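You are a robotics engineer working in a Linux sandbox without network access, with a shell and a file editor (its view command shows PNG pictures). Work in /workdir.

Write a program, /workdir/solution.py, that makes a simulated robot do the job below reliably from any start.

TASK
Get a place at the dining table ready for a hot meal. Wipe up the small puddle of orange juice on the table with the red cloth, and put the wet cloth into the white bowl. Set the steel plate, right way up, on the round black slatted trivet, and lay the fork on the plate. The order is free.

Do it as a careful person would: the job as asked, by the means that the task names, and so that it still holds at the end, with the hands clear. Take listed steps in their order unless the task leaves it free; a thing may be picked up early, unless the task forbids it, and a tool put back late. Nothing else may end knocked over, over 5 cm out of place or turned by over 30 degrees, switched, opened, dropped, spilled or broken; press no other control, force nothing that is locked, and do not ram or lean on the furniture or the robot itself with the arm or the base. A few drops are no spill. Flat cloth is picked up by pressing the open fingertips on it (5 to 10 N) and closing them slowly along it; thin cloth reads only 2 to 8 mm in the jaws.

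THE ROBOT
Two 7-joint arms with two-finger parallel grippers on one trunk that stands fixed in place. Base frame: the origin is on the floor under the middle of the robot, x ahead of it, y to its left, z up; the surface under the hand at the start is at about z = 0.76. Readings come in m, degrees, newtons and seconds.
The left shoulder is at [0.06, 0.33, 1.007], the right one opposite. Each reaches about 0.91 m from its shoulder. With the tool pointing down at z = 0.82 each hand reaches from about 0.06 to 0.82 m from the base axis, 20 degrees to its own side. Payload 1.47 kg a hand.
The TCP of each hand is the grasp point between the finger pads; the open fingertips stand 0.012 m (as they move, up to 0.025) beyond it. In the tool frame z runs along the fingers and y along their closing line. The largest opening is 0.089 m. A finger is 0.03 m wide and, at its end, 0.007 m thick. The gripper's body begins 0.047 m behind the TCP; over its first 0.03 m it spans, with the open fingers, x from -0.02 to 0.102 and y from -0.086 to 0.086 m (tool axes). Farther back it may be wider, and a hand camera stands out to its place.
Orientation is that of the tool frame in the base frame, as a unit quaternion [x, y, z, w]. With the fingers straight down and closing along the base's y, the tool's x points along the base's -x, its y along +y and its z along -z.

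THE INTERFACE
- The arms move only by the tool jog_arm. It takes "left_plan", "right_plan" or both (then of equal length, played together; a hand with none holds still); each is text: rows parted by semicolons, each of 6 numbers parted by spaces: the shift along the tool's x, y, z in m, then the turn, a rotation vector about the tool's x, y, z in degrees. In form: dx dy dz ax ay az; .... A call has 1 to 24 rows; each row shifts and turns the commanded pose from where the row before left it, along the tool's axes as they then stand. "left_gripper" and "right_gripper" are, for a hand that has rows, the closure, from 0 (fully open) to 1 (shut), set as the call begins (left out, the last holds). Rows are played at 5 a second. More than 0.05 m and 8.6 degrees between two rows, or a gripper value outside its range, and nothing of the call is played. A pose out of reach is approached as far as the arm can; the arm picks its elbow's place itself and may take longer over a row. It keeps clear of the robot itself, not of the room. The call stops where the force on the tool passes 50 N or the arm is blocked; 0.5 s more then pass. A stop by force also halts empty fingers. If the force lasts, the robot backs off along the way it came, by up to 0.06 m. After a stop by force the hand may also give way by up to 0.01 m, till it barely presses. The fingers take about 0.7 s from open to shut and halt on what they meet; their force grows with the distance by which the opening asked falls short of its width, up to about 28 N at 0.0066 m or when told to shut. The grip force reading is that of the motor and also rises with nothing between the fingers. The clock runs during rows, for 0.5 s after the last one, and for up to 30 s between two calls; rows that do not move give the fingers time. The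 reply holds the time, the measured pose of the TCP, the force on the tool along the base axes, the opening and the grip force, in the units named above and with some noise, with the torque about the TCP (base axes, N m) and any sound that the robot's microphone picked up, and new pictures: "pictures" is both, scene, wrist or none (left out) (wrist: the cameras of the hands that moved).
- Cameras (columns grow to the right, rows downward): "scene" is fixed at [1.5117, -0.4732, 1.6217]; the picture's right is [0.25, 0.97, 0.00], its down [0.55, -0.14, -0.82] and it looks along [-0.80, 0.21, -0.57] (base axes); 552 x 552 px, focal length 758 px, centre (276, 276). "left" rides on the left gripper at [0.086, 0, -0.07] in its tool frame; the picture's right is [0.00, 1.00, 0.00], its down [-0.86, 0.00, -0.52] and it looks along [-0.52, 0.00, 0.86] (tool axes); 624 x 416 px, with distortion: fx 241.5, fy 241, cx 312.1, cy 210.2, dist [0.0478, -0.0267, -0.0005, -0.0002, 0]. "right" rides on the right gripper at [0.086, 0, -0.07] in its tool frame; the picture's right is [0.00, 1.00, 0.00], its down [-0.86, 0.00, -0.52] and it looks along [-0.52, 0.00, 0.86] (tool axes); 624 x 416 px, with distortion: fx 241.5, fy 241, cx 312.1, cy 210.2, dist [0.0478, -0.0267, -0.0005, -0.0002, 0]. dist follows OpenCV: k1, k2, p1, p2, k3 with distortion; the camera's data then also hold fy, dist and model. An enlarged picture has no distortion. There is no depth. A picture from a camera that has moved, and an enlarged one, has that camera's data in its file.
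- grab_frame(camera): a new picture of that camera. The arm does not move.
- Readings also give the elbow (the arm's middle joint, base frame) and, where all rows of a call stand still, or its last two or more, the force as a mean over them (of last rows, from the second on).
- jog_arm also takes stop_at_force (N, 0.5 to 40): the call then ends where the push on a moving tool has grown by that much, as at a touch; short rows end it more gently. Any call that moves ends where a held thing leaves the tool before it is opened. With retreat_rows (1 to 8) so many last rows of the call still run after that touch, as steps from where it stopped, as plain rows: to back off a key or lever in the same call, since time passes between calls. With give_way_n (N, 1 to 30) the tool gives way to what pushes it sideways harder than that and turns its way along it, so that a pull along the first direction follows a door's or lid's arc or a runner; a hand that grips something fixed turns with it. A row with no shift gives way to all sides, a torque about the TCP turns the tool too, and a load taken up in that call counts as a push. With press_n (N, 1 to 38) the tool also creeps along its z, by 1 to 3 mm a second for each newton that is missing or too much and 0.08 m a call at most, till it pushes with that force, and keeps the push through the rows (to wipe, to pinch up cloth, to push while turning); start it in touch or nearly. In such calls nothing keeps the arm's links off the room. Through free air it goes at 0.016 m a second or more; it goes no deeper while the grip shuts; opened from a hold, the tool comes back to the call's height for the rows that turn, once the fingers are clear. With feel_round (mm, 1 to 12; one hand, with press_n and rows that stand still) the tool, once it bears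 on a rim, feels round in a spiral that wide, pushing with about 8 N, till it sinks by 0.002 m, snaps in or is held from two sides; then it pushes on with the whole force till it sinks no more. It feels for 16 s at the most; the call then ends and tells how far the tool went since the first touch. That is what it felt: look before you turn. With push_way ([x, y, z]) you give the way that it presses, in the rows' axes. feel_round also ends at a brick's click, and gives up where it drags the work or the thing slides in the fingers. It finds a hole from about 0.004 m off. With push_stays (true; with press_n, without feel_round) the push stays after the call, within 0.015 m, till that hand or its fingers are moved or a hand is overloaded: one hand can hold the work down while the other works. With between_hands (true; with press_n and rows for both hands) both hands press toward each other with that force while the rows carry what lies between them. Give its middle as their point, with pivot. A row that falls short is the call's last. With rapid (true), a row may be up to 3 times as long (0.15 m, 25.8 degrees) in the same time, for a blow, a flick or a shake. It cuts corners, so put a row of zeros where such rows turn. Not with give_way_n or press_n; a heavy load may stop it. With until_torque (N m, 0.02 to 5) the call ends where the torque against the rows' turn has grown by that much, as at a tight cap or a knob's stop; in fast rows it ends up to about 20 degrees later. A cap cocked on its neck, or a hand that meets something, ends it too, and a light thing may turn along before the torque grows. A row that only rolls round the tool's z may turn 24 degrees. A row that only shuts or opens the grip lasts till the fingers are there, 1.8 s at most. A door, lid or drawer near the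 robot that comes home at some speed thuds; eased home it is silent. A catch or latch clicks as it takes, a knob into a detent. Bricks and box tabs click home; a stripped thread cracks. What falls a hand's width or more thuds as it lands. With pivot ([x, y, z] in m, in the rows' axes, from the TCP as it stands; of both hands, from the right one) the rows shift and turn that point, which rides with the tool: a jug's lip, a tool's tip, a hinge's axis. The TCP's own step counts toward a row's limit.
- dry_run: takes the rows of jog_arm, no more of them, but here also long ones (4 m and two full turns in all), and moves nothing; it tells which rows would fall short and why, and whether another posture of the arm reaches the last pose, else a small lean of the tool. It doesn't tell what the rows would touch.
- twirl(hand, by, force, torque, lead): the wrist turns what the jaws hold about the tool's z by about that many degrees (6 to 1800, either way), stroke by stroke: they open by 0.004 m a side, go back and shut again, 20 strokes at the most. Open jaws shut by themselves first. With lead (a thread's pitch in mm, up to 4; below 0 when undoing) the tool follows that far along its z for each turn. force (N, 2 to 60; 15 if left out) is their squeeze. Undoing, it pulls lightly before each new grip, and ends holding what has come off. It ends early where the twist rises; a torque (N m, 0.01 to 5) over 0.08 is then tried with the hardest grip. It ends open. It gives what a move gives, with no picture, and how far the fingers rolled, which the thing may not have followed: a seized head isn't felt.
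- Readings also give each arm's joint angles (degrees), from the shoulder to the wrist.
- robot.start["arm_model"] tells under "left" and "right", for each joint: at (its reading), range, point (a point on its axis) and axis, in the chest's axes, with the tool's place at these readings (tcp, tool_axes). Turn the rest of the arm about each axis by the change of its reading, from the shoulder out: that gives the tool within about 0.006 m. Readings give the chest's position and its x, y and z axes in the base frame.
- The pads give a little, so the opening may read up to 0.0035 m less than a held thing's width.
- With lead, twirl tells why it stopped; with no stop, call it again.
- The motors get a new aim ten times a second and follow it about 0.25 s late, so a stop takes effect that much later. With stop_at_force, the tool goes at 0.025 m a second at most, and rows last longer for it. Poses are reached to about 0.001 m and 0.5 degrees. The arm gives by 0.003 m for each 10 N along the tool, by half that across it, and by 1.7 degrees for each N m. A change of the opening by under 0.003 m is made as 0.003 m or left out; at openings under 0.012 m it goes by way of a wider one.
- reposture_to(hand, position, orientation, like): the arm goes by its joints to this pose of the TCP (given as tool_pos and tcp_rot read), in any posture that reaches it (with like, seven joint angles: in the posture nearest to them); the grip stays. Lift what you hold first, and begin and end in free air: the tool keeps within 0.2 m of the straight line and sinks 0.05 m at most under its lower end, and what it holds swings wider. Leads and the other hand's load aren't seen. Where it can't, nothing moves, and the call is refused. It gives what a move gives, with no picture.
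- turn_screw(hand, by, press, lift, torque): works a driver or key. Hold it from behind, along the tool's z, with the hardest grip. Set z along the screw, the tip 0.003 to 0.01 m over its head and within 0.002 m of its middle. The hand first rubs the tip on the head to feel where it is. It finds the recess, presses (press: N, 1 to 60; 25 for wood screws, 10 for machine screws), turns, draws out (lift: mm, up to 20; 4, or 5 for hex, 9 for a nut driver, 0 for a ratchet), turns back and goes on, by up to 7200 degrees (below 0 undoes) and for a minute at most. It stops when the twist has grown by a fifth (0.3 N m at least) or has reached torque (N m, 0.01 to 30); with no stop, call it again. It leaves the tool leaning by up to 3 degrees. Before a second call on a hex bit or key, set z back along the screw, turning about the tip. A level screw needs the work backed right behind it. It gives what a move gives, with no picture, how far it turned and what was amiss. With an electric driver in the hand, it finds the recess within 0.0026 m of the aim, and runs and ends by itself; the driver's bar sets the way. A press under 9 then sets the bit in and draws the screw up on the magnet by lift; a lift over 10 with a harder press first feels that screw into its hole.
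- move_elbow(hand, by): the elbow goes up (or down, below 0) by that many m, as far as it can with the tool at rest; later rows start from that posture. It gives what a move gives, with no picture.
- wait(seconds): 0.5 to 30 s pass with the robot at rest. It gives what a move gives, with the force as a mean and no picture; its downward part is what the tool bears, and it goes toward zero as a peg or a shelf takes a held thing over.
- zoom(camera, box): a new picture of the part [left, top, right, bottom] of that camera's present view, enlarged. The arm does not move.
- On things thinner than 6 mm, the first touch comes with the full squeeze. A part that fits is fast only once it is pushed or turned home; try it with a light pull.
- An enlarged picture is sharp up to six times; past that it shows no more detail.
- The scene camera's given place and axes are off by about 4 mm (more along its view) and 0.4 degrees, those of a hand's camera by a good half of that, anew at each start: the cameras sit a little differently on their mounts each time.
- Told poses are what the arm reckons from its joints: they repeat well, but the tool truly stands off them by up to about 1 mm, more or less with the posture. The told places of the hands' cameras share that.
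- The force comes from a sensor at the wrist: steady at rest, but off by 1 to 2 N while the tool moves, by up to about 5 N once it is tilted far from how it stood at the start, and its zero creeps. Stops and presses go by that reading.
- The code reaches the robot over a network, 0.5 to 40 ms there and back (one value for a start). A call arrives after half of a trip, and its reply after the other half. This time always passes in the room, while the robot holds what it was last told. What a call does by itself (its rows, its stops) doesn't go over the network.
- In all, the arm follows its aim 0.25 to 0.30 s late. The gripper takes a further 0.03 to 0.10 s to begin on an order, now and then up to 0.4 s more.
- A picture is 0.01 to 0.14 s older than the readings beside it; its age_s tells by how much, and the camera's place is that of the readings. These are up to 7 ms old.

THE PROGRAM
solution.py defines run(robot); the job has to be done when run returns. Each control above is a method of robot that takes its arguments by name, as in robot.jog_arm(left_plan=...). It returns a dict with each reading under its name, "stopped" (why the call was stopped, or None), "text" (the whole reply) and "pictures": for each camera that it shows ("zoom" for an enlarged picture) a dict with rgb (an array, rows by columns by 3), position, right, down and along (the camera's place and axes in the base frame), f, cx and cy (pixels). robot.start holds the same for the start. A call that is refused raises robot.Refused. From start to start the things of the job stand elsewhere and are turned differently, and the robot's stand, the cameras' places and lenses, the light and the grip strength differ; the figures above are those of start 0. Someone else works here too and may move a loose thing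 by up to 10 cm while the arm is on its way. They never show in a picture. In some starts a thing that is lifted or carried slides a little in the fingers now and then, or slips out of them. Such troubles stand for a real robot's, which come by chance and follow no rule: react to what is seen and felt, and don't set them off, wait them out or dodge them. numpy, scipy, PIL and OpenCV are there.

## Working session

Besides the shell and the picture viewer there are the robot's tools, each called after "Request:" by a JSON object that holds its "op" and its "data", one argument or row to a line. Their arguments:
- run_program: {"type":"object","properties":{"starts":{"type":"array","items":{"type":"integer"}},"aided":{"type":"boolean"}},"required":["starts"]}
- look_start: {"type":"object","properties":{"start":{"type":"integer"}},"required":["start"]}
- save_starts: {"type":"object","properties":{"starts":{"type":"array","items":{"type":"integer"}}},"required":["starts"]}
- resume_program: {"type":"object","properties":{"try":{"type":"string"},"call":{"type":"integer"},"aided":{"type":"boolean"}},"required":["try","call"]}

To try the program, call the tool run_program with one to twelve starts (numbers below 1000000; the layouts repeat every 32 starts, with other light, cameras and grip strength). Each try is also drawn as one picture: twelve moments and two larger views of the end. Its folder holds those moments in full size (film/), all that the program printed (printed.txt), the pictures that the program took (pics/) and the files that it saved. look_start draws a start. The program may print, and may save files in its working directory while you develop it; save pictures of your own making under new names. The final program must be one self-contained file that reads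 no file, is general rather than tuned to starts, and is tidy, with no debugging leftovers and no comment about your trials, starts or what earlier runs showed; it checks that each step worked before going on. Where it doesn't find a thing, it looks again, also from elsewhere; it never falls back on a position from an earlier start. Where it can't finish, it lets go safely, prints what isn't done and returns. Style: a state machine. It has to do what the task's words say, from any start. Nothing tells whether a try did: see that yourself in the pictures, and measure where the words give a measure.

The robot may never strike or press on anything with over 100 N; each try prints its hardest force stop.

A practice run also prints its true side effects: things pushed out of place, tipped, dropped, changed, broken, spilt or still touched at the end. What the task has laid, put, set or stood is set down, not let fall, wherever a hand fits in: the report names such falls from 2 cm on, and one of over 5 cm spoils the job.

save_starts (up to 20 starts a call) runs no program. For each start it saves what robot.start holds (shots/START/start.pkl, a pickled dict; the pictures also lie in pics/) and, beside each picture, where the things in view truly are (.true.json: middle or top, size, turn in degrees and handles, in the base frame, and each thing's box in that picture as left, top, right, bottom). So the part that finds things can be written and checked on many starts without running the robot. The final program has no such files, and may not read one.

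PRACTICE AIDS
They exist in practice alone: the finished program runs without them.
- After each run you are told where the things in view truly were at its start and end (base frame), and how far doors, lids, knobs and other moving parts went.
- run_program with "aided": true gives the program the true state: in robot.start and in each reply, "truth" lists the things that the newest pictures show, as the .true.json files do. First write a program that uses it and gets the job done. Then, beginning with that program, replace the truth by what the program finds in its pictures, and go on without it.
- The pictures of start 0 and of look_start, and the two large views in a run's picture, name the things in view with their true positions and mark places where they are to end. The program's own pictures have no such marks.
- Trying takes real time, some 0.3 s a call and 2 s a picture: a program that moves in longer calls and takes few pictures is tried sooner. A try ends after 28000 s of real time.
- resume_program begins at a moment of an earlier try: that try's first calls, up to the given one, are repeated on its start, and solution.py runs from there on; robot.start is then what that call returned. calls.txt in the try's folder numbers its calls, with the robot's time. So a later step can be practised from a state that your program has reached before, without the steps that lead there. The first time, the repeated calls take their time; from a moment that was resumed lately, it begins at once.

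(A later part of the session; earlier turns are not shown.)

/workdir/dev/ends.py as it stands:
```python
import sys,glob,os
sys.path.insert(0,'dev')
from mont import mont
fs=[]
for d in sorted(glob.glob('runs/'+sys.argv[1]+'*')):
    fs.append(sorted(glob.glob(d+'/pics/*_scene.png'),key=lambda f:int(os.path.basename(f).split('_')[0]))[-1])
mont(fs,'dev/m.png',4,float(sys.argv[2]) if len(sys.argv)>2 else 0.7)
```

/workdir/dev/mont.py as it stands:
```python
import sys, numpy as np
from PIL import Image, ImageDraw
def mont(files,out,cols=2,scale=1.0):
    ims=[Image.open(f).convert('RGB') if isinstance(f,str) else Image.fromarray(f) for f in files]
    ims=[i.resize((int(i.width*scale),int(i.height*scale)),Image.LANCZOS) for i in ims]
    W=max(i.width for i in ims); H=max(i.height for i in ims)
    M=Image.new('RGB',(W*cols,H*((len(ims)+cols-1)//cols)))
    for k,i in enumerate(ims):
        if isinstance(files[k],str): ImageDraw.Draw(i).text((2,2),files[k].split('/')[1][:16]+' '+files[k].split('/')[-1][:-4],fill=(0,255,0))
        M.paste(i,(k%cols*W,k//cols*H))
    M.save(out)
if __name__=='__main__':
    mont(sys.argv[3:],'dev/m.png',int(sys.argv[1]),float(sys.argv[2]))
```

View /workdir/dev/m.png

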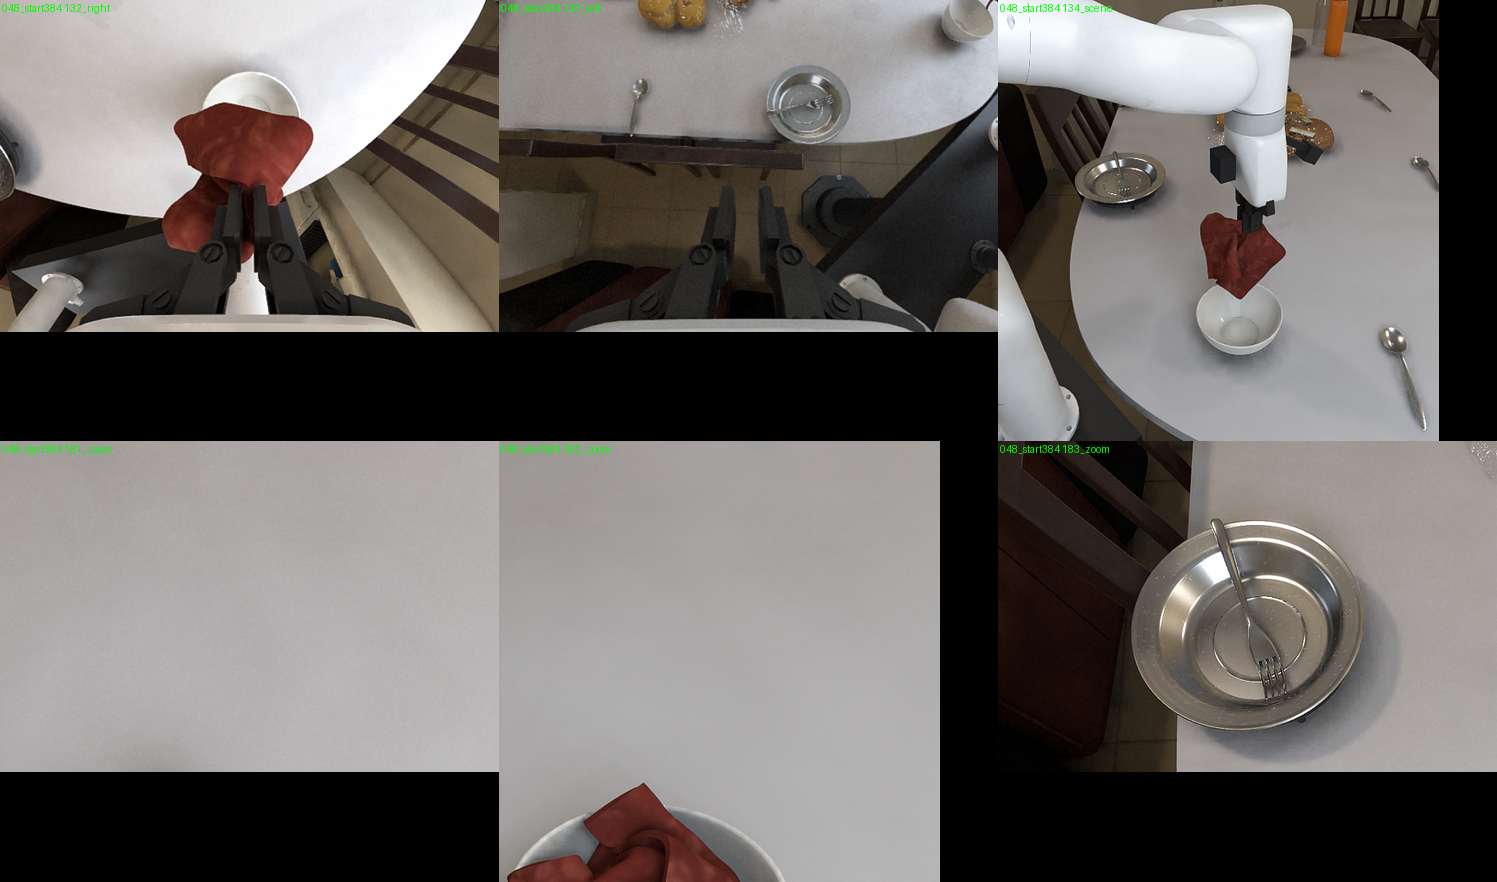

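Request:
{"op": "run_program", "data": {
  "starts": [392,393,394,395,396,397,398,399,400,401,402,403]
}}

```text
start 392: the program ran to its end; ended at 181 s after 171 calls; force stops 0; side effects: none; picture: runs/049_start392/film.png
truly, at the start (base frame, m): red cloth middle [0.908, -0.151, 0.773], its own corners [[0.857, -0.02, 0.763], [0.831, -0.169, 0.766], [0.851, -0.243, 0.783], [0.966, -0.049, 0.781]], 51% lying open; cereal bowl middle [0.65, -0.29, 0.794], turned -90.0 degrees; steel plate middle [0.384, -0.139, 0.774], turned -9.0 degrees; trivet middle [0.37, 0.17, 0.769], turned -90.0 degrees; fork middle [0.67, 0.15, 0.771], turned -90.0 degrees
truly, at the end (base frame, m): red cloth middle [0.646, -0.308, 0.805], its own corners [[0.61, -0.259, 0.792], [0.594, -0.297, 0.811], [0.585, -0.3, 0.831], [0.654, -0.281, 0.775]], 18% lying open; cereal bowl middle [0.65, -0.29, 0.794], turned -90.0 degrees; steel plate middle [0.373, 0.174, 0.792], turned -8.0 degrees; trivet middle [0.37, 0.17, 0.769], turned -90.0 degrees; fork middle [0.371, 0.192, 0.801], turned -89.0 degrees
   0.0 s  survey
   8.0 s  take_plate
  25.3 s  set_plate
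  38.9 s  survey
  43.4 s  take_fork
          the fork does not sit in the grip as it should
  65.2 s  let_go
  71.8 s  survey
  76.3 s  take_fork
  98.8 s  lay_fork
 111.8 s  survey
 116.3 s  take_cloth
 138.2 s  wipe
 155.6 s  stow_cloth
 165.7 s  survey
 177.1 s  finish
The place is ready.

start 393: the program ran to its end; ended at 155 s after 141 calls; force stops 0; side effects: none; picture: runs/049_start393/film.png
truly, at the start (base frame, m): red cloth middle [0.908, -0.151, 0.773], its own corners [[0.857, -0.02, 0.763], [0.831, -0.169, 0.766], [0.851, -0.243, 0.783], [0.966, -0.049, 0.781]], 51% lying open; cereal bowl middle [0.65, -0.29, 0.794], turned -90.0 degrees; steel plate middle [0.404, -0.174, 0.774], turned -13.0 degrees; trivet middle [0.37, 0.17, 0.769], turned -90.0 degrees; fork middle [0.764, 0.106, 0.771], turned -24.0 degrees
truly, at the end (base frame, m): red cloth middle [0.647, -0.29, 0.802], its own corners [[0.612, -0.246, 0.797], [0.595, -0.291, 0.827], [0.61, -0.283, 0.809], [0.639, -0.277, 0.778]], 18% lying open; cereal bowl middle [0.65, -0.29, 0.794], turned -90.0 degrees; steel plate middle [0.371, 0.172, 0.792], turned -12.0 degrees; trivet middle [0.37, 0.17, 0.769], turned -90.0 degrees; fork middle [0.376, 0.19, 0.801], turned -114.0 degrees
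   0.0 s  survey
   7.5 s  take_plate
  25.5 s  set_plate
  38.8 s  survey
  43.4 s  take_fork
  63.4 s  lay_fork
  78.1 s  survey
  82.3 s  take_cloth
 109.7 s  wipe
 128.2 s  stow_cloth
 138.6 s  survey
 150.4 s  finish
The place is ready.

start 394: the program ran to its end; ended at 154 s after 143 calls; force stops 0; side effects: none; picture: runs/049_start394/film.png
truly, at the start (base frame, m): red cloth middle [0.908, -0.101, 0.773], its own corners [[0.857, 0.03, 0.763], [0.831, -0.119, 0.766], [0.851, -0.193, 0.783], [0.966, 0.001, 0.781]], 51% lying open; cereal bowl middle [0.65, -0.24, 0.794], turned -90.0 degrees; steel plate middle [0.431, -0.149, 0.774], turned 36.0 degrees; trivet middle [0.37, 0.22, 0.769], turned -90.0 degrees; fork middle [0.57, 0.152, 0.771], turned -165.0 degrees
truly, at the end (base frame, m): red cloth middle [0.651, -0.249, 0.808], its own corners [[0.607, -0.212, 0.805], [0.594, -0.228, 0.805], [0.614, -0.227, 0.796], [0.649, -0.212, 0.777]], 19% lying open; cereal bowl middle [0.651, -0.241, 0.794], turned -91.0 degrees; steel plate middle [0.373, 0.214, 0.792], turned 35.0 degrees; trivet middle [0.37, 0.22, 0.769], turned -90.0 degrees; fork middle [0.39, 0.221, 0.801], turned -164.0 degrees
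   0.0 s  survey
   8.1 s  take_plate
  26.0 s  set_plate
  39.8 s  survey
  46.0 s  take_fork
  68.4 s  lay_fork
  81.5 s  survey
  86.9 s  take_cloth
 111.5 s  wipe
 129.1 s  stow_cloth
 139.4 s  survey
 150.0 s  finish
The place is ready.

start 395: the program ran to its end; ended at 144 s after 141 calls; force stops 0; side effects: none; picture: runs/049_start395/film.png
truly, at the start (base frame, m): red cloth middle [0.908, -0.101, 0.773], its own corners [[0.857, 0.03, 0.763], [0.831, -0.119, 0.766], [0.851, -0.193, 0.783], [0.966, 0.001, 0.781]], 51% lying open; cereal bowl middle [0.65, -0.24, 0.794], turned -90.0 degrees; steel plate middle [0.393, -0.115, 0.774], turned 81.0 degrees; trivet middle [0.37, 0.22, 0.769], turned -90.0 degrees; fork middle [0.59, 0.141, 0.771], turned -172.0 degrees
truly, at the end (base frame, m): red cloth middle [0.647, -0.237, 0.801], its own corners [[0.594, -0.212, 0.831], [0.587, -0.258, 0.823], [0.612, -0.276, 0.809], [0.627, -0.218, 0.772]], 19% lying open; cereal bowl middle [0.65, -0.24, 0.794], turned -90.0 degrees; steel plate middle [0.378, 0.213, 0.792], turned 80.0 degrees; trivet middle [0.37, 0.22, 0.769], turned -90.0 degrees; fork middle [0.398, 0.215, 0.801], turned -173.0 degrees
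   0.0 s  survey
   7.2 s  take_plate
  24.4 s  set_plate
  37.3 s  survey
  43.8 s  take_fork
  62.4 s  lay_fork
  75.2 s  survey
  80.3 s  take_cloth
 101.7 s  wipe
 119.5 s  stow_cloth
 129.9 s  survey
 140.1 s  finish
The place is ready.

start 396: the program ran to its end; ended at 147 s after 141 calls; force stops 0; side effects: none; picture: runs/049_start396/film.png
truly, at the start (base frame, m): red cloth middle [0.908, -0.151, 0.773], its own corners [[0.857, -0.02, 0.763], [0.831, -0.169, 0.766], [0.851, -0.242, 0.783], [0.966, -0.049, 0.781]], 51% lying open; cereal bowl middle [0.65, -0.29, 0.794], turned -90.0 degrees; steel plate middle [0.396, -0.166, 0.774], turned 10.0 degrees; trivet middle [0.37, 0.17, 0.769], turned -90.0 degrees; fork middle [0.726, 0.062, 0.771], turned 4.0 degrees
truly, at the end (base frame, m): red cloth middle [0.65, -0.302, 0.805], its own corners [[0.6, -0.263, 0.809], [0.605, -0.285, 0.795], [0.586, -0.323, 0.84], [0.657, -0.285, 0.772]], 19% lying open; cereal bowl middle [0.65, -0.291, 0.794], turned -90.0 degrees; steel plate middle [0.373, 0.171, 0.792], turned 11.0 degrees; trivet middle [0.37, 0.17, 0.769], turned -90.0 degrees; fork middle [0.363, 0.154, 0.801], turned 64.0 degrees
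   0.0 s  survey
   6.7 s  take_plate
  23.9 s  set_plate
  36.8 s  survey
  41.8 s  take_fork
  62.6 s  lay_fork
  75.8 s  survey
  82.4 s  take_cloth
 104.9 s  wipe
 122.4 s  stow_cloth
 131.8 s  survey
 142.9 s  finish
The place is ready.

start 397: the program ran to its end; ended at 155 s after 143 calls; force stops 0; side effects: none; picture: runs/049_start397/film.png
truly, at the start (base frame, m): red cloth middle [0.908, -0.151, 0.773], its own corners [[0.857, -0.02, 0.763], [0.831, -0.169, 0.766], [0.851, -0.243, 0.783], [0.966, -0.049, 0.781]], 51% lying open; cereal bowl middle [0.65, -0.29, 0.794], turned -90.0 degrees; steel plate middle [0.423, -0.149, 0.774], turned -144.0 degrees; trivet middle [0.37, 0.17, 0.769], turned -90.0 degrees; fork middle [0.584, 0.103, 0.771], turned -164.0 degrees
truly, at the end (base frame, m): red cloth middle [0.648, -0.294, 0.803], its own corners [[0.61, -0.252, 0.794], [0.595, -0.283, 0.809], [0.584, -0.315, 0.841], [0.654, -0.248, 0.792]], 20% lying open; cereal bowl middle [0.65, -0.29, 0.794], turned -90.0 degrees; steel plate middle [0.37, 0.169, 0.792], turned -138.0 degrees; trivet middle [0.37, 0.17, 0.769], turned -90.0 degrees; fork middle [0.388, 0.174, 0.801], turned -165.0 degrees
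   0.0 s  survey
   7.4 s  take_plate
  25.2 s  set_plate
  39.7 s  survey
  44.9 s  take_fork
  67.8 s  lay_fork
  81.1 s  survey
  87.1 s  take_cloth
 109.8 s  wipe
 127.6 s  stow_cloth
 139.1 s  survey
 150.6 s  finish
The place is ready.

start 398: the program ran to its end; ended at 176 s after 166 calls; force stops 0; side effects: none; picture: runs/049_start398/film.png
truly, at the start (base frame, m): red cloth middle [0.908, -0.151, 0.773], its own corners [[0.857, -0.02, 0.763], [0.831, -0.169, 0.766], [0.851, -0.243, 0.783], [0.966, -0.049, 0.781]], 51% lying open; cereal bowl middle [0.65, -0.29, 0.794], turned -90.0 degrees; steel plate middle [0.395, -0.115, 0.774], turned -73.0 degrees; trivet middle [0.37, 0.17, 0.769], turned -90.0 degrees; fork middle [0.742, 0.095, 0.771], turned 160.0 degrees
truly, at the end (base frame, m): red cloth middle [0.65, -0.303, 0.808], its own corners [[0.608, -0.25, 0.8], [0.591, -0.292, 0.809], [0.583, -0.352, 0.838], [0.658, -0.283, 0.775]], 20% lying open; cereal bowl middle [0.65, -0.291, 0.794], turned -90.0 degrees; steel plate middle [0.374, 0.17, 0.792], turned -73.0 degrees; trivet middle [0.37, 0.17, 0.769], turned -90.0 degrees; fork middle [0.38, 0.164, 0.805], turned 129.0 degrees
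   0.0 s  survey
   7.5 s  take_plate
  24.9 s  set_plate
  37.3 s  survey
  42.4 s  take_fork
          the left arm was stopped in row 11 (left hand): the held thing left the tool; the commanded pose is now the measured one
  61.5 s  let_go
  64.2 s  survey
  69.4 s  take_fork
  88.9 s  lay_fork
 101.9 s  survey
 106.5 s  take_cloth
 132.9 s  wipe
 150.2 s  stow_cloth
 160.1 s  survey
 171.5 s  finish
The place is ready.

start 399: the program ran to its end; ended at 159 s after 148 calls; force stops 0; side effects: none; picture: runs/049_start399/film.png
truly, at the start (base frame, m): red cloth middle [0.908, -0.151, 0.773], its own corners [[0.857, -0.02, 0.763], [0.831, -0.169, 0.766], [0.851, -0.243, 0.783], [0.966, -0.049, 0.781]], 51% lying open; cereal bowl middle [0.65, -0.29, 0.794], turned -90.0 degrees; steel plate middle [0.418, -0.205, 0.774], turned 69.0 degrees; trivet middle [0.37, 0.17, 0.769], turned -90.0 degrees; fork middle [0.605, -0.04, 0.771], turned -89.0 degrees
truly, at the end (base frame, m): red cloth middle [0.646, -0.305, 0.801], its own corners [[0.602, -0.257, 0.803], [0.597, -0.303, 0.822], [0.599, -0.298, 0.803], [0.645, -0.278, 0.775]], 17% lying open; cereal bowl middle [0.65, -0.29, 0.794], turned -90.0 degrees; steel plate middle [0.374, 0.168, 0.792], turned 121.0 degrees; trivet middle [0.37, 0.17, 0.769], turned -90.0 degrees; fork middle [0.372, 0.188, 0.801], turned -90.0 degrees
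   0.0 s  survey
   7.6 s  take_plate
  29.1 s  set_plate
  42.5 s  survey
  51.0 s  take_fork
  76.8 s  lay_fork
  91.5 s  survey
  95.8 s  take_cloth
 117.5 s  wipe
 134.8 s  stow_cloth
 144.0 s  survey
 155.2 s  finish
The place is ready.

start 400: the program ran to its end; ended at 150 s after 142 calls; force stops 0; side effects: none; picture: runs/049_start400/film.png
truly, at the start (base frame, m): red cloth middle [0.677, -0.536, 0.773], its own corners [[0.733, -0.408, 0.763], [0.609, -0.495, 0.766], [0.572, -0.561, 0.783], [0.79, -0.505, 0.781]], 51% lying open; cereal bowl middle [0.396, -0.452, 0.794], turned -135.0 degrees; steel plate middle [0.337, -0.176, 0.774], turned 81.0 degrees; trivet middle [0.523, 0.071, 0.769], turned -135.0 degrees; fork middle [0.665, -0.16, 0.771], turned 140.0 degrees; spoon middle [0.531, -0.708, 0.768], turned 45.0 degrees
truly, at the end (base frame, m): red cloth middle [0.399, -0.441, 0.805], its own corners [[0.375, -0.407, 0.787], [0.342, -0.427, 0.805], [0.35, -0.434, 0.787], [0.4, -0.395, 0.801]], 19% lying open; cereal bowl middle [0.396, -0.452, 0.794], turned -135.0 degrees; steel plate middle [0.523, 0.073, 0.792], turned 11.0 degrees; trivet middle [0.523, 0.071, 0.769], turned -135.0 degrees; fork middle [0.538, 0.062, 0.801], turned 141.0 degrees
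   0.0 s  survey
   9.8 s  take_plate
  31.2 s  set_plate
  43.3 s  survey
  51.8 s  take_fork
  73.8 s  lay_fork
  86.4 s  survey
  91.4 s  take_cloth
 109.5 s  wipe
 126.3 s  stow_cloth
 135.4 s  survey
 146.1 s  finish
The place is ready.

start 401: the program ran to its end; ended at 179 s after 163 calls; force stops 0; side effects: none; picture: runs/049_start401/film.png
truly, at the start (base frame, m): red cloth middle [0.908, -0.101, 0.773], its own corners [[0.857, 0.03, 0.763], [0.831, -0.119, 0.766], [0.851, -0.193, 0.783], [0.966, 0.001, 0.781]], 51% lying open; cereal bowl middle [0.65, -0.24, 0.794], turned -90.0 degrees; steel plate middle [0.397, -0.083, 0.774], turned 108.0 degrees; trivet middle [0.37, 0.22, 0.769], turned -90.0 degrees; fork middle [0.807, 0.17, 0.771], turned 144.0 degrees
truly, at the end (base frame, m): red cloth middle [0.652, -0.256, 0.808], its own corners [[0.601, -0.211, 0.8], [0.601, -0.248, 0.795], [0.585, -0.281, 0.844], [0.659, -0.231, 0.775]], 20% lying open; cereal bowl middle [0.65, -0.241, 0.794], turned -90.0 degrees; steel plate middle [0.375, 0.224, 0.792], turned 108.0 degrees; trivet middle [0.37, 0.22, 0.769], turned -90.0 degrees; fork middle [0.373, 0.204, 0.801], turned 77.0 degrees
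   0.0 s  survey
   7.1 s  take_plate
  26.4 s  set_plate
  38.9 s  survey
  45.7 s  take_fork
  51.9 s  drag_fork
  71.6 s  survey
  76.5 s  take_fork
  98.5 s  lay_fork
 112.8 s  survey
 117.1 s  take_cloth
 136.8 s  wipe
 154.5 s  stow_cloth
 164.2 s  survey
 174.8 s  finish
The place is ready.

start 402: the program ran to its end; ended at 157 s after 142 calls; force stops 0; side effects: none; picture: runs/049_start402/film.png
truly, at the start (base frame, m): red cloth middle [0.677, -0.537, 0.773], its own corners [[0.733, -0.408, 0.763], [0.609, -0.495, 0.766], [0.572, -0.561, 0.783], [0.79, -0.505, 0.781]], 51% lying open; cereal bowl middle [0.396, -0.453, 0.794], turned -135.0 degrees; steel plate middle [0.33, -0.158, 0.774], turned -113.0 degrees; trivet middle [0.523, 0.071, 0.769], turned -135.0 degrees; fork middle [0.573, -0.17, 0.771], turned 76.0 degrees; spoon middle [0.531, -0.708, 0.768], turned 45.0 degrees
truly, at the end (base frame, m): red cloth middle [0.401, -0.437, 0.804], its own corners [[0.376, -0.417, 0.782], [0.351, -0.412, 0.808], [0.342, -0.446, 0.8], [0.426, -0.394, 0.83]], 20% lying open; cereal bowl middle [0.397, -0.451, 0.794], turned -135.0 degrees; steel plate middle [0.526, 0.076, 0.792], turned 171.0 degrees; trivet middle [0.523, 0.071, 0.769], turned -135.0 degrees; fork middle [0.523, 0.056, 0.801], turned 77.0 degrees
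   0.0 s  survey
   9.8 s  take_plate
  28.8 s  set_plate
  42.3 s  survey
  48.9 s  take_fork
  70.2 s  lay_fork
  83.5 s  survey
  88.5 s  take_cloth
 113.9 s  wipe
 132.0 s  stow_cloth
 141.6 s  survey
 152.8 s  finish
The place is ready.

start 403: the program ran to its end; ended at 169 s after 165 calls; force stops 0; side effects: none; picture: runs/049_start403/film.png
truly, at the start (base frame, m): red cloth middle [0.908, -0.151, 0.773], its own corners [[0.857, -0.02, 0.763], [0.831, -0.169, 0.766], [0.851, -0.242, 0.783], [0.966, -0.049, 0.781]], 51% lying open; cereal bowl middle [0.65, -0.29, 0.794], turned -90.0 degrees; steel plate middle [0.395, -0.14, 0.774], turned 162.0 degrees; trivet middle [0.37, 0.17, 0.769], turned -90.0 degrees; fork middle [0.706, 0.086, 0.771], turned 176.0 degrees; lid middle [0.749, 0.274, 0.771], turned -44.0 degrees
truly, at the end (base frame, m): red cloth middle [0.644, -0.29, 0.803], its own corners [[0.618, -0.247, 0.791], [0.588, -0.28, 0.817], [0.606, -0.355, 0.851], [0.637, -0.282, 0.775]], 19% lying open; cereal bowl middle [0.65, -0.29, 0.794], turned -90.0 degrees; steel plate middle [0.363, 0.183, 0.792], turned 178.0 degrees; trivet middle [0.37, 0.17, 0.769], turned -90.0 degrees; fork middle [0.384, 0.19, 0.801], turned -159.0 degrees
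   0.0 s  survey
   8.8 s  take_plate
  26.6 s  set_plate
  39.4 s  survey
  44.5 s  take_fork
          the fork is not in the grip (0.0000 m)
  62.7 s  let_go
  65.4 s  survey
  70.8 s  take_fork
  89.2 s  lay_fork
 101.8 s  survey
 108.1 s  take_cloth
 127.6 s  wipe
 144.2 s  stow_cloth
 154.0 s  survey
 164.9 s  finish
The place is ready.
```

```bash
cd /workdir && python3 dev/ends.py 049
```

```text
(no output)
```

View /workdir/dev/m.png

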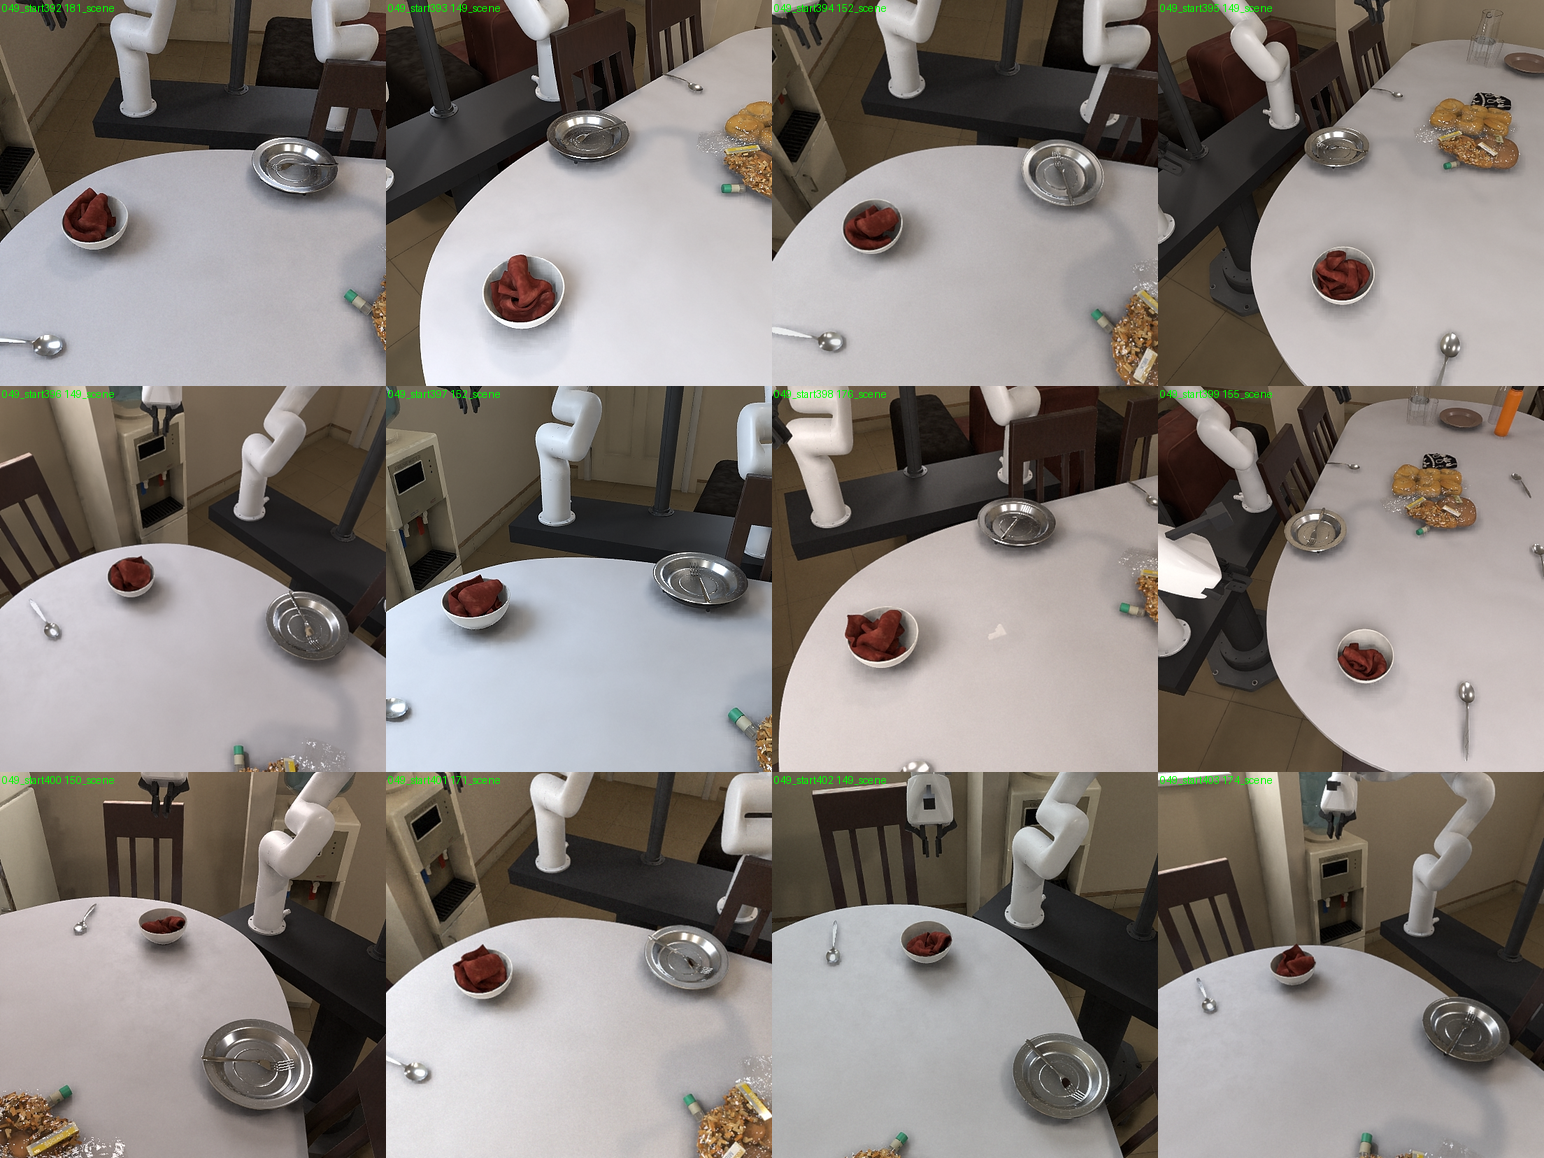

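Request:
{"op": "run_program", "data": {
  "starts": [404,405,406,407,408,409,410,411]
}}

```text
start 404: the program ran to its end; ended at 200 s after 174 calls; force stops 0; side effects: none; picture: runs/050_start404/film.png
truly, at the start (base frame, m): red cloth middle [0.908, -0.151, 0.773], its own corners [[0.857, -0.02, 0.763], [0.831, -0.169, 0.766], [0.851, -0.243, 0.783], [0.966, -0.049, 0.781]], 51% lying open; cereal bowl middle [0.65, -0.29, 0.794], turned -90.0 degrees; steel plate middle [0.389, -0.128, 0.774], turned -169.0 degrees; trivet middle [0.37, 0.17, 0.769], turned -90.0 degrees; fork middle [0.617, 0.022, 0.771], turned 86.0 degrees
truly, at the end (base frame, m): red cloth middle [0.659, -0.297, 0.806], its own corners [[0.632, -0.242, 0.788], [0.614, -0.268, 0.814], [0.592, -0.321, 0.828], [0.665, -0.256, 0.781]], 20% lying open; cereal bowl middle [0.65, -0.29, 0.794], turned -90.0 degrees; steel plate middle [0.366, 0.173, 0.792], turned -155.0 degrees; trivet middle [0.37, 0.17, 0.769], turned -90.0 degrees; fork middle [0.368, 0.153, 0.801], turned 87.0 degrees
   0.0 s  survey
   7.2 s  take_plate
  25.3 s  set_plate
  39.8 s  survey
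  46.2 s  take_fork
          the right arm was stopped in row 7 (right hand): the held thing left the tool; the commanded pose is now the measured one
  73.7 s  let_go
  76.4 s  survey
  81.9 s  take_fork
 108.7 s  lay_fork
 122.5 s  survey
 127.4 s  take_cloth
 155.2 s  wipe
 173.9 s  stow_cloth
 184.6 s  survey
 196.1 s  finish
The place is ready.

start 405: the program ran to its end; ended at 153 s after 140 calls; force stops 0; side effects: none; picture: runs/050_start405/film.png
truly, at the start (base frame, m): red cloth middle [0.677, -0.536, 0.773], its own corners [[0.733, -0.408, 0.763], [0.609, -0.495, 0.766], [0.572, -0.561, 0.783], [0.79, -0.505, 0.781]], 51% lying open; cereal bowl middle [0.396, -0.452, 0.794], turned -135.0 degrees; steel plate middle [0.309, -0.204, 0.774], turned 30.0 degrees; trivet middle [0.523, 0.071, 0.769], turned -135.0 degrees; fork middle [0.609, -0.21, 0.771], turned 48.0 degrees
truly, at the end (base frame, m): red cloth middle [0.397, -0.447, 0.803], its own corners [[0.365, -0.435, 0.774], [0.372, -0.414, 0.788], [0.346, -0.444, 0.797], [0.418, -0.43, 0.782]], 19% lying open; cereal bowl middle [0.396, -0.452, 0.794], turned -135.0 degrees; steel plate middle [0.526, 0.078, 0.792], turned -40.0 degrees; trivet middle [0.523, 0.071, 0.769], turned -135.0 degrees; fork middle [0.514, 0.062, 0.801], turned 49.0 degrees
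   0.0 s  survey
   9.9 s  take_plate
  29.6 s  set_plate
  42.2 s  survey
  47.5 s  take_fork
  66.2 s  lay_fork
  80.0 s  survey
  84.9 s  take_cloth
 110.7 s  wipe
 127.7 s  stow_cloth
 137.9 s  survey
 148.4 s  finish
The place is ready.

start 406: the program ran to its end; ended at 149 s after 145 calls; force stops 0; side effects: none; picture: runs/050_start406/film.png
truly, at the start (base frame, m): red cloth middle [0.908, -0.151, 0.773], its own corners [[0.857, -0.02, 0.763], [0.831, -0.169, 0.766], [0.851, -0.243, 0.783], [0.966, -0.049, 0.781]], 51% lying open; cereal bowl middle [0.65, -0.29, 0.794], turned -90.0 degrees; steel plate middle [0.387, -0.145, 0.774], turned 9.0 degrees; trivet middle [0.37, 0.17, 0.769], turned -90.0 degrees; fork middle [0.73, 0.117, 0.771], turned -22.0 degrees
truly, at the end (base frame, m): red cloth middle [0.641, -0.326, 0.806], its own corners [[0.601, -0.275, 0.791], [0.585, -0.31, 0.815], [0.561, -0.377, 0.828], [0.648, -0.282, 0.78]], 22% lying open; cereal bowl middle [0.646, -0.303, 0.794], turned -86.0 degrees; steel plate middle [0.381, 0.158, 0.792], turned 8.0 degrees; trivet middle [0.37, 0.17, 0.769], turned -90.0 degrees; fork middle [0.363, 0.15, 0.801], turned 22.0 degrees
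   0.0 s  survey
   7.1 s  take_plate
  26.2 s  set_plate
  39.3 s  survey
  45.1 s  take_fork
  64.3 s  lay_fork
  79.6 s  survey
  85.4 s  take_cloth
 106.5 s  wipe
 124.1 s  stow_cloth
 133.8 s  survey
 144.7 s  finish
The place is ready.

start 407: the program ran to its end; ended at 155 s after 145 calls; force stops 0; side effects: none; picture: runs/050_start407/film.png
truly, at the start (base frame, m): red cloth middle [0.908, -0.201, 0.773], its own corners [[0.857, -0.07, 0.763], [0.831, -0.219, 0.766], [0.851, -0.293, 0.783], [0.966, -0.099, 0.781]], 51% lying open; cereal bowl middle [0.65, -0.34, 0.794], turned -90.0 degrees; steel plate middle [0.402, -0.21, 0.774], turned 71.0 degrees; trivet middle [0.37, 0.12, 0.769], turned -90.0 degrees; fork middle [0.602, -0.003, 0.771], turned -111.0 degrees
truly, at the end (base frame, m): red cloth middle [0.65, -0.345, 0.803], its own corners [[0.627, -0.298, 0.787], [0.584, -0.341, 0.824], [0.605, -0.372, 0.794], [0.647, -0.338, 0.775]], 19% lying open; cereal bowl middle [0.65, -0.34, 0.794], turned -90.0 degrees; steel plate middle [0.378, 0.126, 0.792], turned 71.0 degrees; trivet middle [0.37, 0.12, 0.769], turned -90.0 degrees; fork middle [0.384, 0.146, 0.801], turned -110.0 degrees
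   0.0 s  survey
   6.7 s  take_plate
  24.3 s  set_plate
  38.2 s  survey
  44.8 s  take_fork
  70.0 s  lay_fork
  83.2 s  survey
  87.6 s  take_cloth
 112.9 s  wipe
 129.8 s  stow_cloth
 139.8 s  survey
 151.0 s  finish
The place is ready.

start 408: the program ran to its end; ended at 156 s after 141 calls; force stops 0; side effects: none; picture: runs/050_start408/film.png
truly, at the start (base frame, m): red cloth middle [0.908, -0.151, 0.773], its own corners [[0.857, -0.02, 0.763], [0.831, -0.169, 0.766], [0.851, -0.243, 0.783], [0.966, -0.049, 0.781]], 51% lying open; cereal bowl middle [0.65, -0.29, 0.794], turned -90.0 degrees; steel plate middle [0.39, -0.061, 0.774], turned -86.0 degrees; trivet middle [0.37, 0.17, 0.769], turned -90.0 degrees; fork middle [0.581, 0.087, 0.771], turned 109.0 degrees
truly, at the end (base frame, m): red cloth middle [0.642, -0.337, 0.807], its own corners [[0.602, -0.292, 0.792], [0.583, -0.323, 0.835], [0.575, -0.406, 0.803], [0.651, -0.308, 0.775]], 21% lying open; cereal bowl middle [0.652, -0.314, 0.794], turned -93.0 degrees; steel plate middle [0.371, 0.172, 0.792], turned -85.0 degrees; trivet middle [0.37, 0.17, 0.769], turned -90.0 degrees; fork middle [0.373, 0.164, 0.805], turned 108.0 degrees
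   0.0 s  survey
   7.1 s  take_plate
  24.9 s  set_plate
  35.5 s  survey
  42.1 s  take_fork
  68.6 s  lay_fork
  81.4 s  survey
  86.8 s  take_cloth
 113.1 s  wipe
 130.1 s  stow_cloth
 139.9 s  survey
 151.0 s  finish
The place is ready.

start 409: the program ran to its end; ended at 151 s after 145 calls; force stops 0; side effects: none; picture: runs/050_start409/film.png
truly, at the start (base frame, m): red cloth middle [0.908, -0.151, 0.773], its own corners [[0.857, -0.02, 0.763], [0.831, -0.169, 0.766], [0.851, -0.242, 0.783], [0.966, -0.049, 0.781]], 51% lying open; cereal bowl middle [0.65, -0.29, 0.794], turned -90.0 degrees; steel plate middle [0.402, -0.12, 0.774], turned -65.0 degrees; trivet middle [0.37, 0.17, 0.769], turned -90.0 degrees; fork middle [0.619, 0.135, 0.771], turned 3.0 degrees
truly, at the end (base frame, m): red cloth middle [0.651, -0.304, 0.807], its own corners [[0.608, -0.247, 0.807], [0.597, -0.301, 0.806], [0.588, -0.335, 0.843], [0.657, -0.28, 0.775]], 19% lying open; cereal bowl middle [0.651, -0.291, 0.794], turned -91.0 degrees; steel plate middle [0.374, 0.174, 0.792], turned -64.0 degrees; trivet middle [0.37, 0.17, 0.769], turned -90.0 degrees; fork middle [0.357, 0.165, 0.801], turned 34.0 degrees
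   0.0 s  survey
   7.3 s  take_plate
  24.9 s  set_plate
  38.4 s  survey
  45.0 s  take_fork
  63.6 s  lay_fork
  78.6 s  survey
  84.4 s  take_cloth
 106.8 s  wipe
 124.3 s  stow_cloth
 134.0 s  survey
 145.8 s  finish
The place is ready.

start 410: the program ran to its end; ended at 179 s after 168 calls; force stops 0; side effects: none; picture: runs/050_start410/film.png
truly, at the start (base frame, m): red cloth middle [0.908, -0.151, 0.773], its own corners [[0.857, -0.02, 0.763], [0.831, -0.169, 0.766], [0.851, -0.243, 0.783], [0.966, -0.049, 0.781]], 51% lying open; cereal bowl middle [0.65, -0.29, 0.794], turned -90.0 degrees; steel plate middle [0.396, -0.114, 0.774], turned 104.0 degrees; trivet middle [0.37, 0.17, 0.769], turned -90.0 degrees; fork middle [0.63, -0.058, 0.771], turned 92.0 degrees
truly, at the end (base frame, m): red cloth middle [0.646, -0.292, 0.8], its own corners [[0.638, -0.242, 0.787], [0.589, -0.277, 0.818], [0.634, -0.373, 0.838], [0.646, -0.276, 0.775]], 20% lying open; cereal bowl middle [0.65, -0.29, 0.794], turned -90.0 degrees; steel plate middle [0.372, 0.179, 0.792], turned 105.0 degrees; trivet middle [0.37, 0.17, 0.769], turned -90.0 degrees; fork middle [0.372, 0.173, 0.805], turned 96.0 degrees
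   0.0 s  survey
   7.0 s  take_plate
  24.8 s  set_plate
  38.7 s  survey
  44.9 s  take_fork
          the fork is not in the grip (0.0000 m)
  66.1 s  let_go
  69.0 s  survey
  73.8 s  take_fork
  96.1 s  lay_fork
 109.3 s  survey
 114.8 s  take_cloth
 135.8 s  wipe
 153.8 s  stow_cloth
 164.0 s  survey
 174.7 s  finish
The place is ready.

start 411: the program ran to its end; ended at 182 s after 165 calls; force stops 0; side effects: none; picture: runs/050_start411/film.png
truly, at the start (base frame, m): red cloth middle [0.908, -0.201, 0.773], its own corners [[0.857, -0.07, 0.763], [0.831, -0.219, 0.766], [0.851, -0.293, 0.783], [0.966, -0.099, 0.781]], 51% lying open; cereal bowl middle [0.65, -0.34, 0.794], turned -90.0 degrees; steel plate middle [0.425, -0.199, 0.774], turned 96.0 degrees; trivet middle [0.37, 0.12, 0.769], turned -90.0 degrees; fork middle [0.706, 0.095, 0.771], turned 10.0 degrees
truly, at the end (base frame, m): red cloth middle [0.648, -0.336, 0.8], its own corners [[0.583, -0.331, 0.837], [0.595, -0.318, 0.826], [0.599, -0.347, 0.794], [0.644, -0.319, 0.776]], 18% lying open; cereal bowl middle [0.65, -0.34, 0.794], turned -90.0 degrees; steel plate middle [0.372, 0.123, 0.792], turned 97.0 degrees; trivet middle [0.37, 0.12, 0.769], turned -90.0 degrees; fork middle [0.369, 0.104, 0.801], turned 75.0 degrees
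   0.0 s  survey
   6.6 s  take_plate
  27.8 s  set_plate
  40.8 s  survey
  48.5 s  take_fork
          the fork is not in the grip (0.0000 m)
  66.3 s  let_go
  69.2 s  survey
  74.8 s  take_fork
  97.7 s  lay_fork
 111.3 s  survey
 118.9 s  take_cloth
 139.9 s  wipe
 156.6 s  stow_cloth
 166.4 s  survey
 177.4 s  finish
The place is ready.
```

```bash
cd /workdir && python3 dev/ends.py 050 && cp dev/m.png dev/m2.png; for s in 049_start398 050_start406 050_start408; do ls runs/$s/pics | grep png | tail -22 | tr '\n' ' '; echo; done
```

```text
129_zoom.png 133_right.png 138_right.png 139_left.png 140_scene.png 156_right.png 157_left.png 158_scene.png 159_zoom.png 160_zoom.png 161_zoom.png 163_right.png 164_left.png 165_scene.png 174_right.png 175_left.png 176_scene.png 177_zoom.png 178_zoom.png 179_zoom.png 180_zoom.png 183_right.png 
105_zoom.png 109_right.png 114_right.png 115_left.png 116_scene.png 132_right.png 133_left.png 134_scene.png 135_zoom.png 136_zoom.png 137_zoom.png 139_right.png 140_left.png 141_scene.png 150_right.png 151_left.png 152_scene.png 153_zoom.png 154_zoom.png 155_zoom.png 156_zoom.png 159_right.png 
102_zoom.png 106_right.png 111_right.png 112_left.png 113_scene.png 129_right.png 130_left.png 131_scene.png 132_zoom.png 133_zoom.png 134_zoom.png 136_right.png 137_left.png 138_scene.png 147_right.png 148_left.png 149_scene.png 150_zoom.png 151_zoom.png 152_zoom.png 153_zoom.png 156_right.png 
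```

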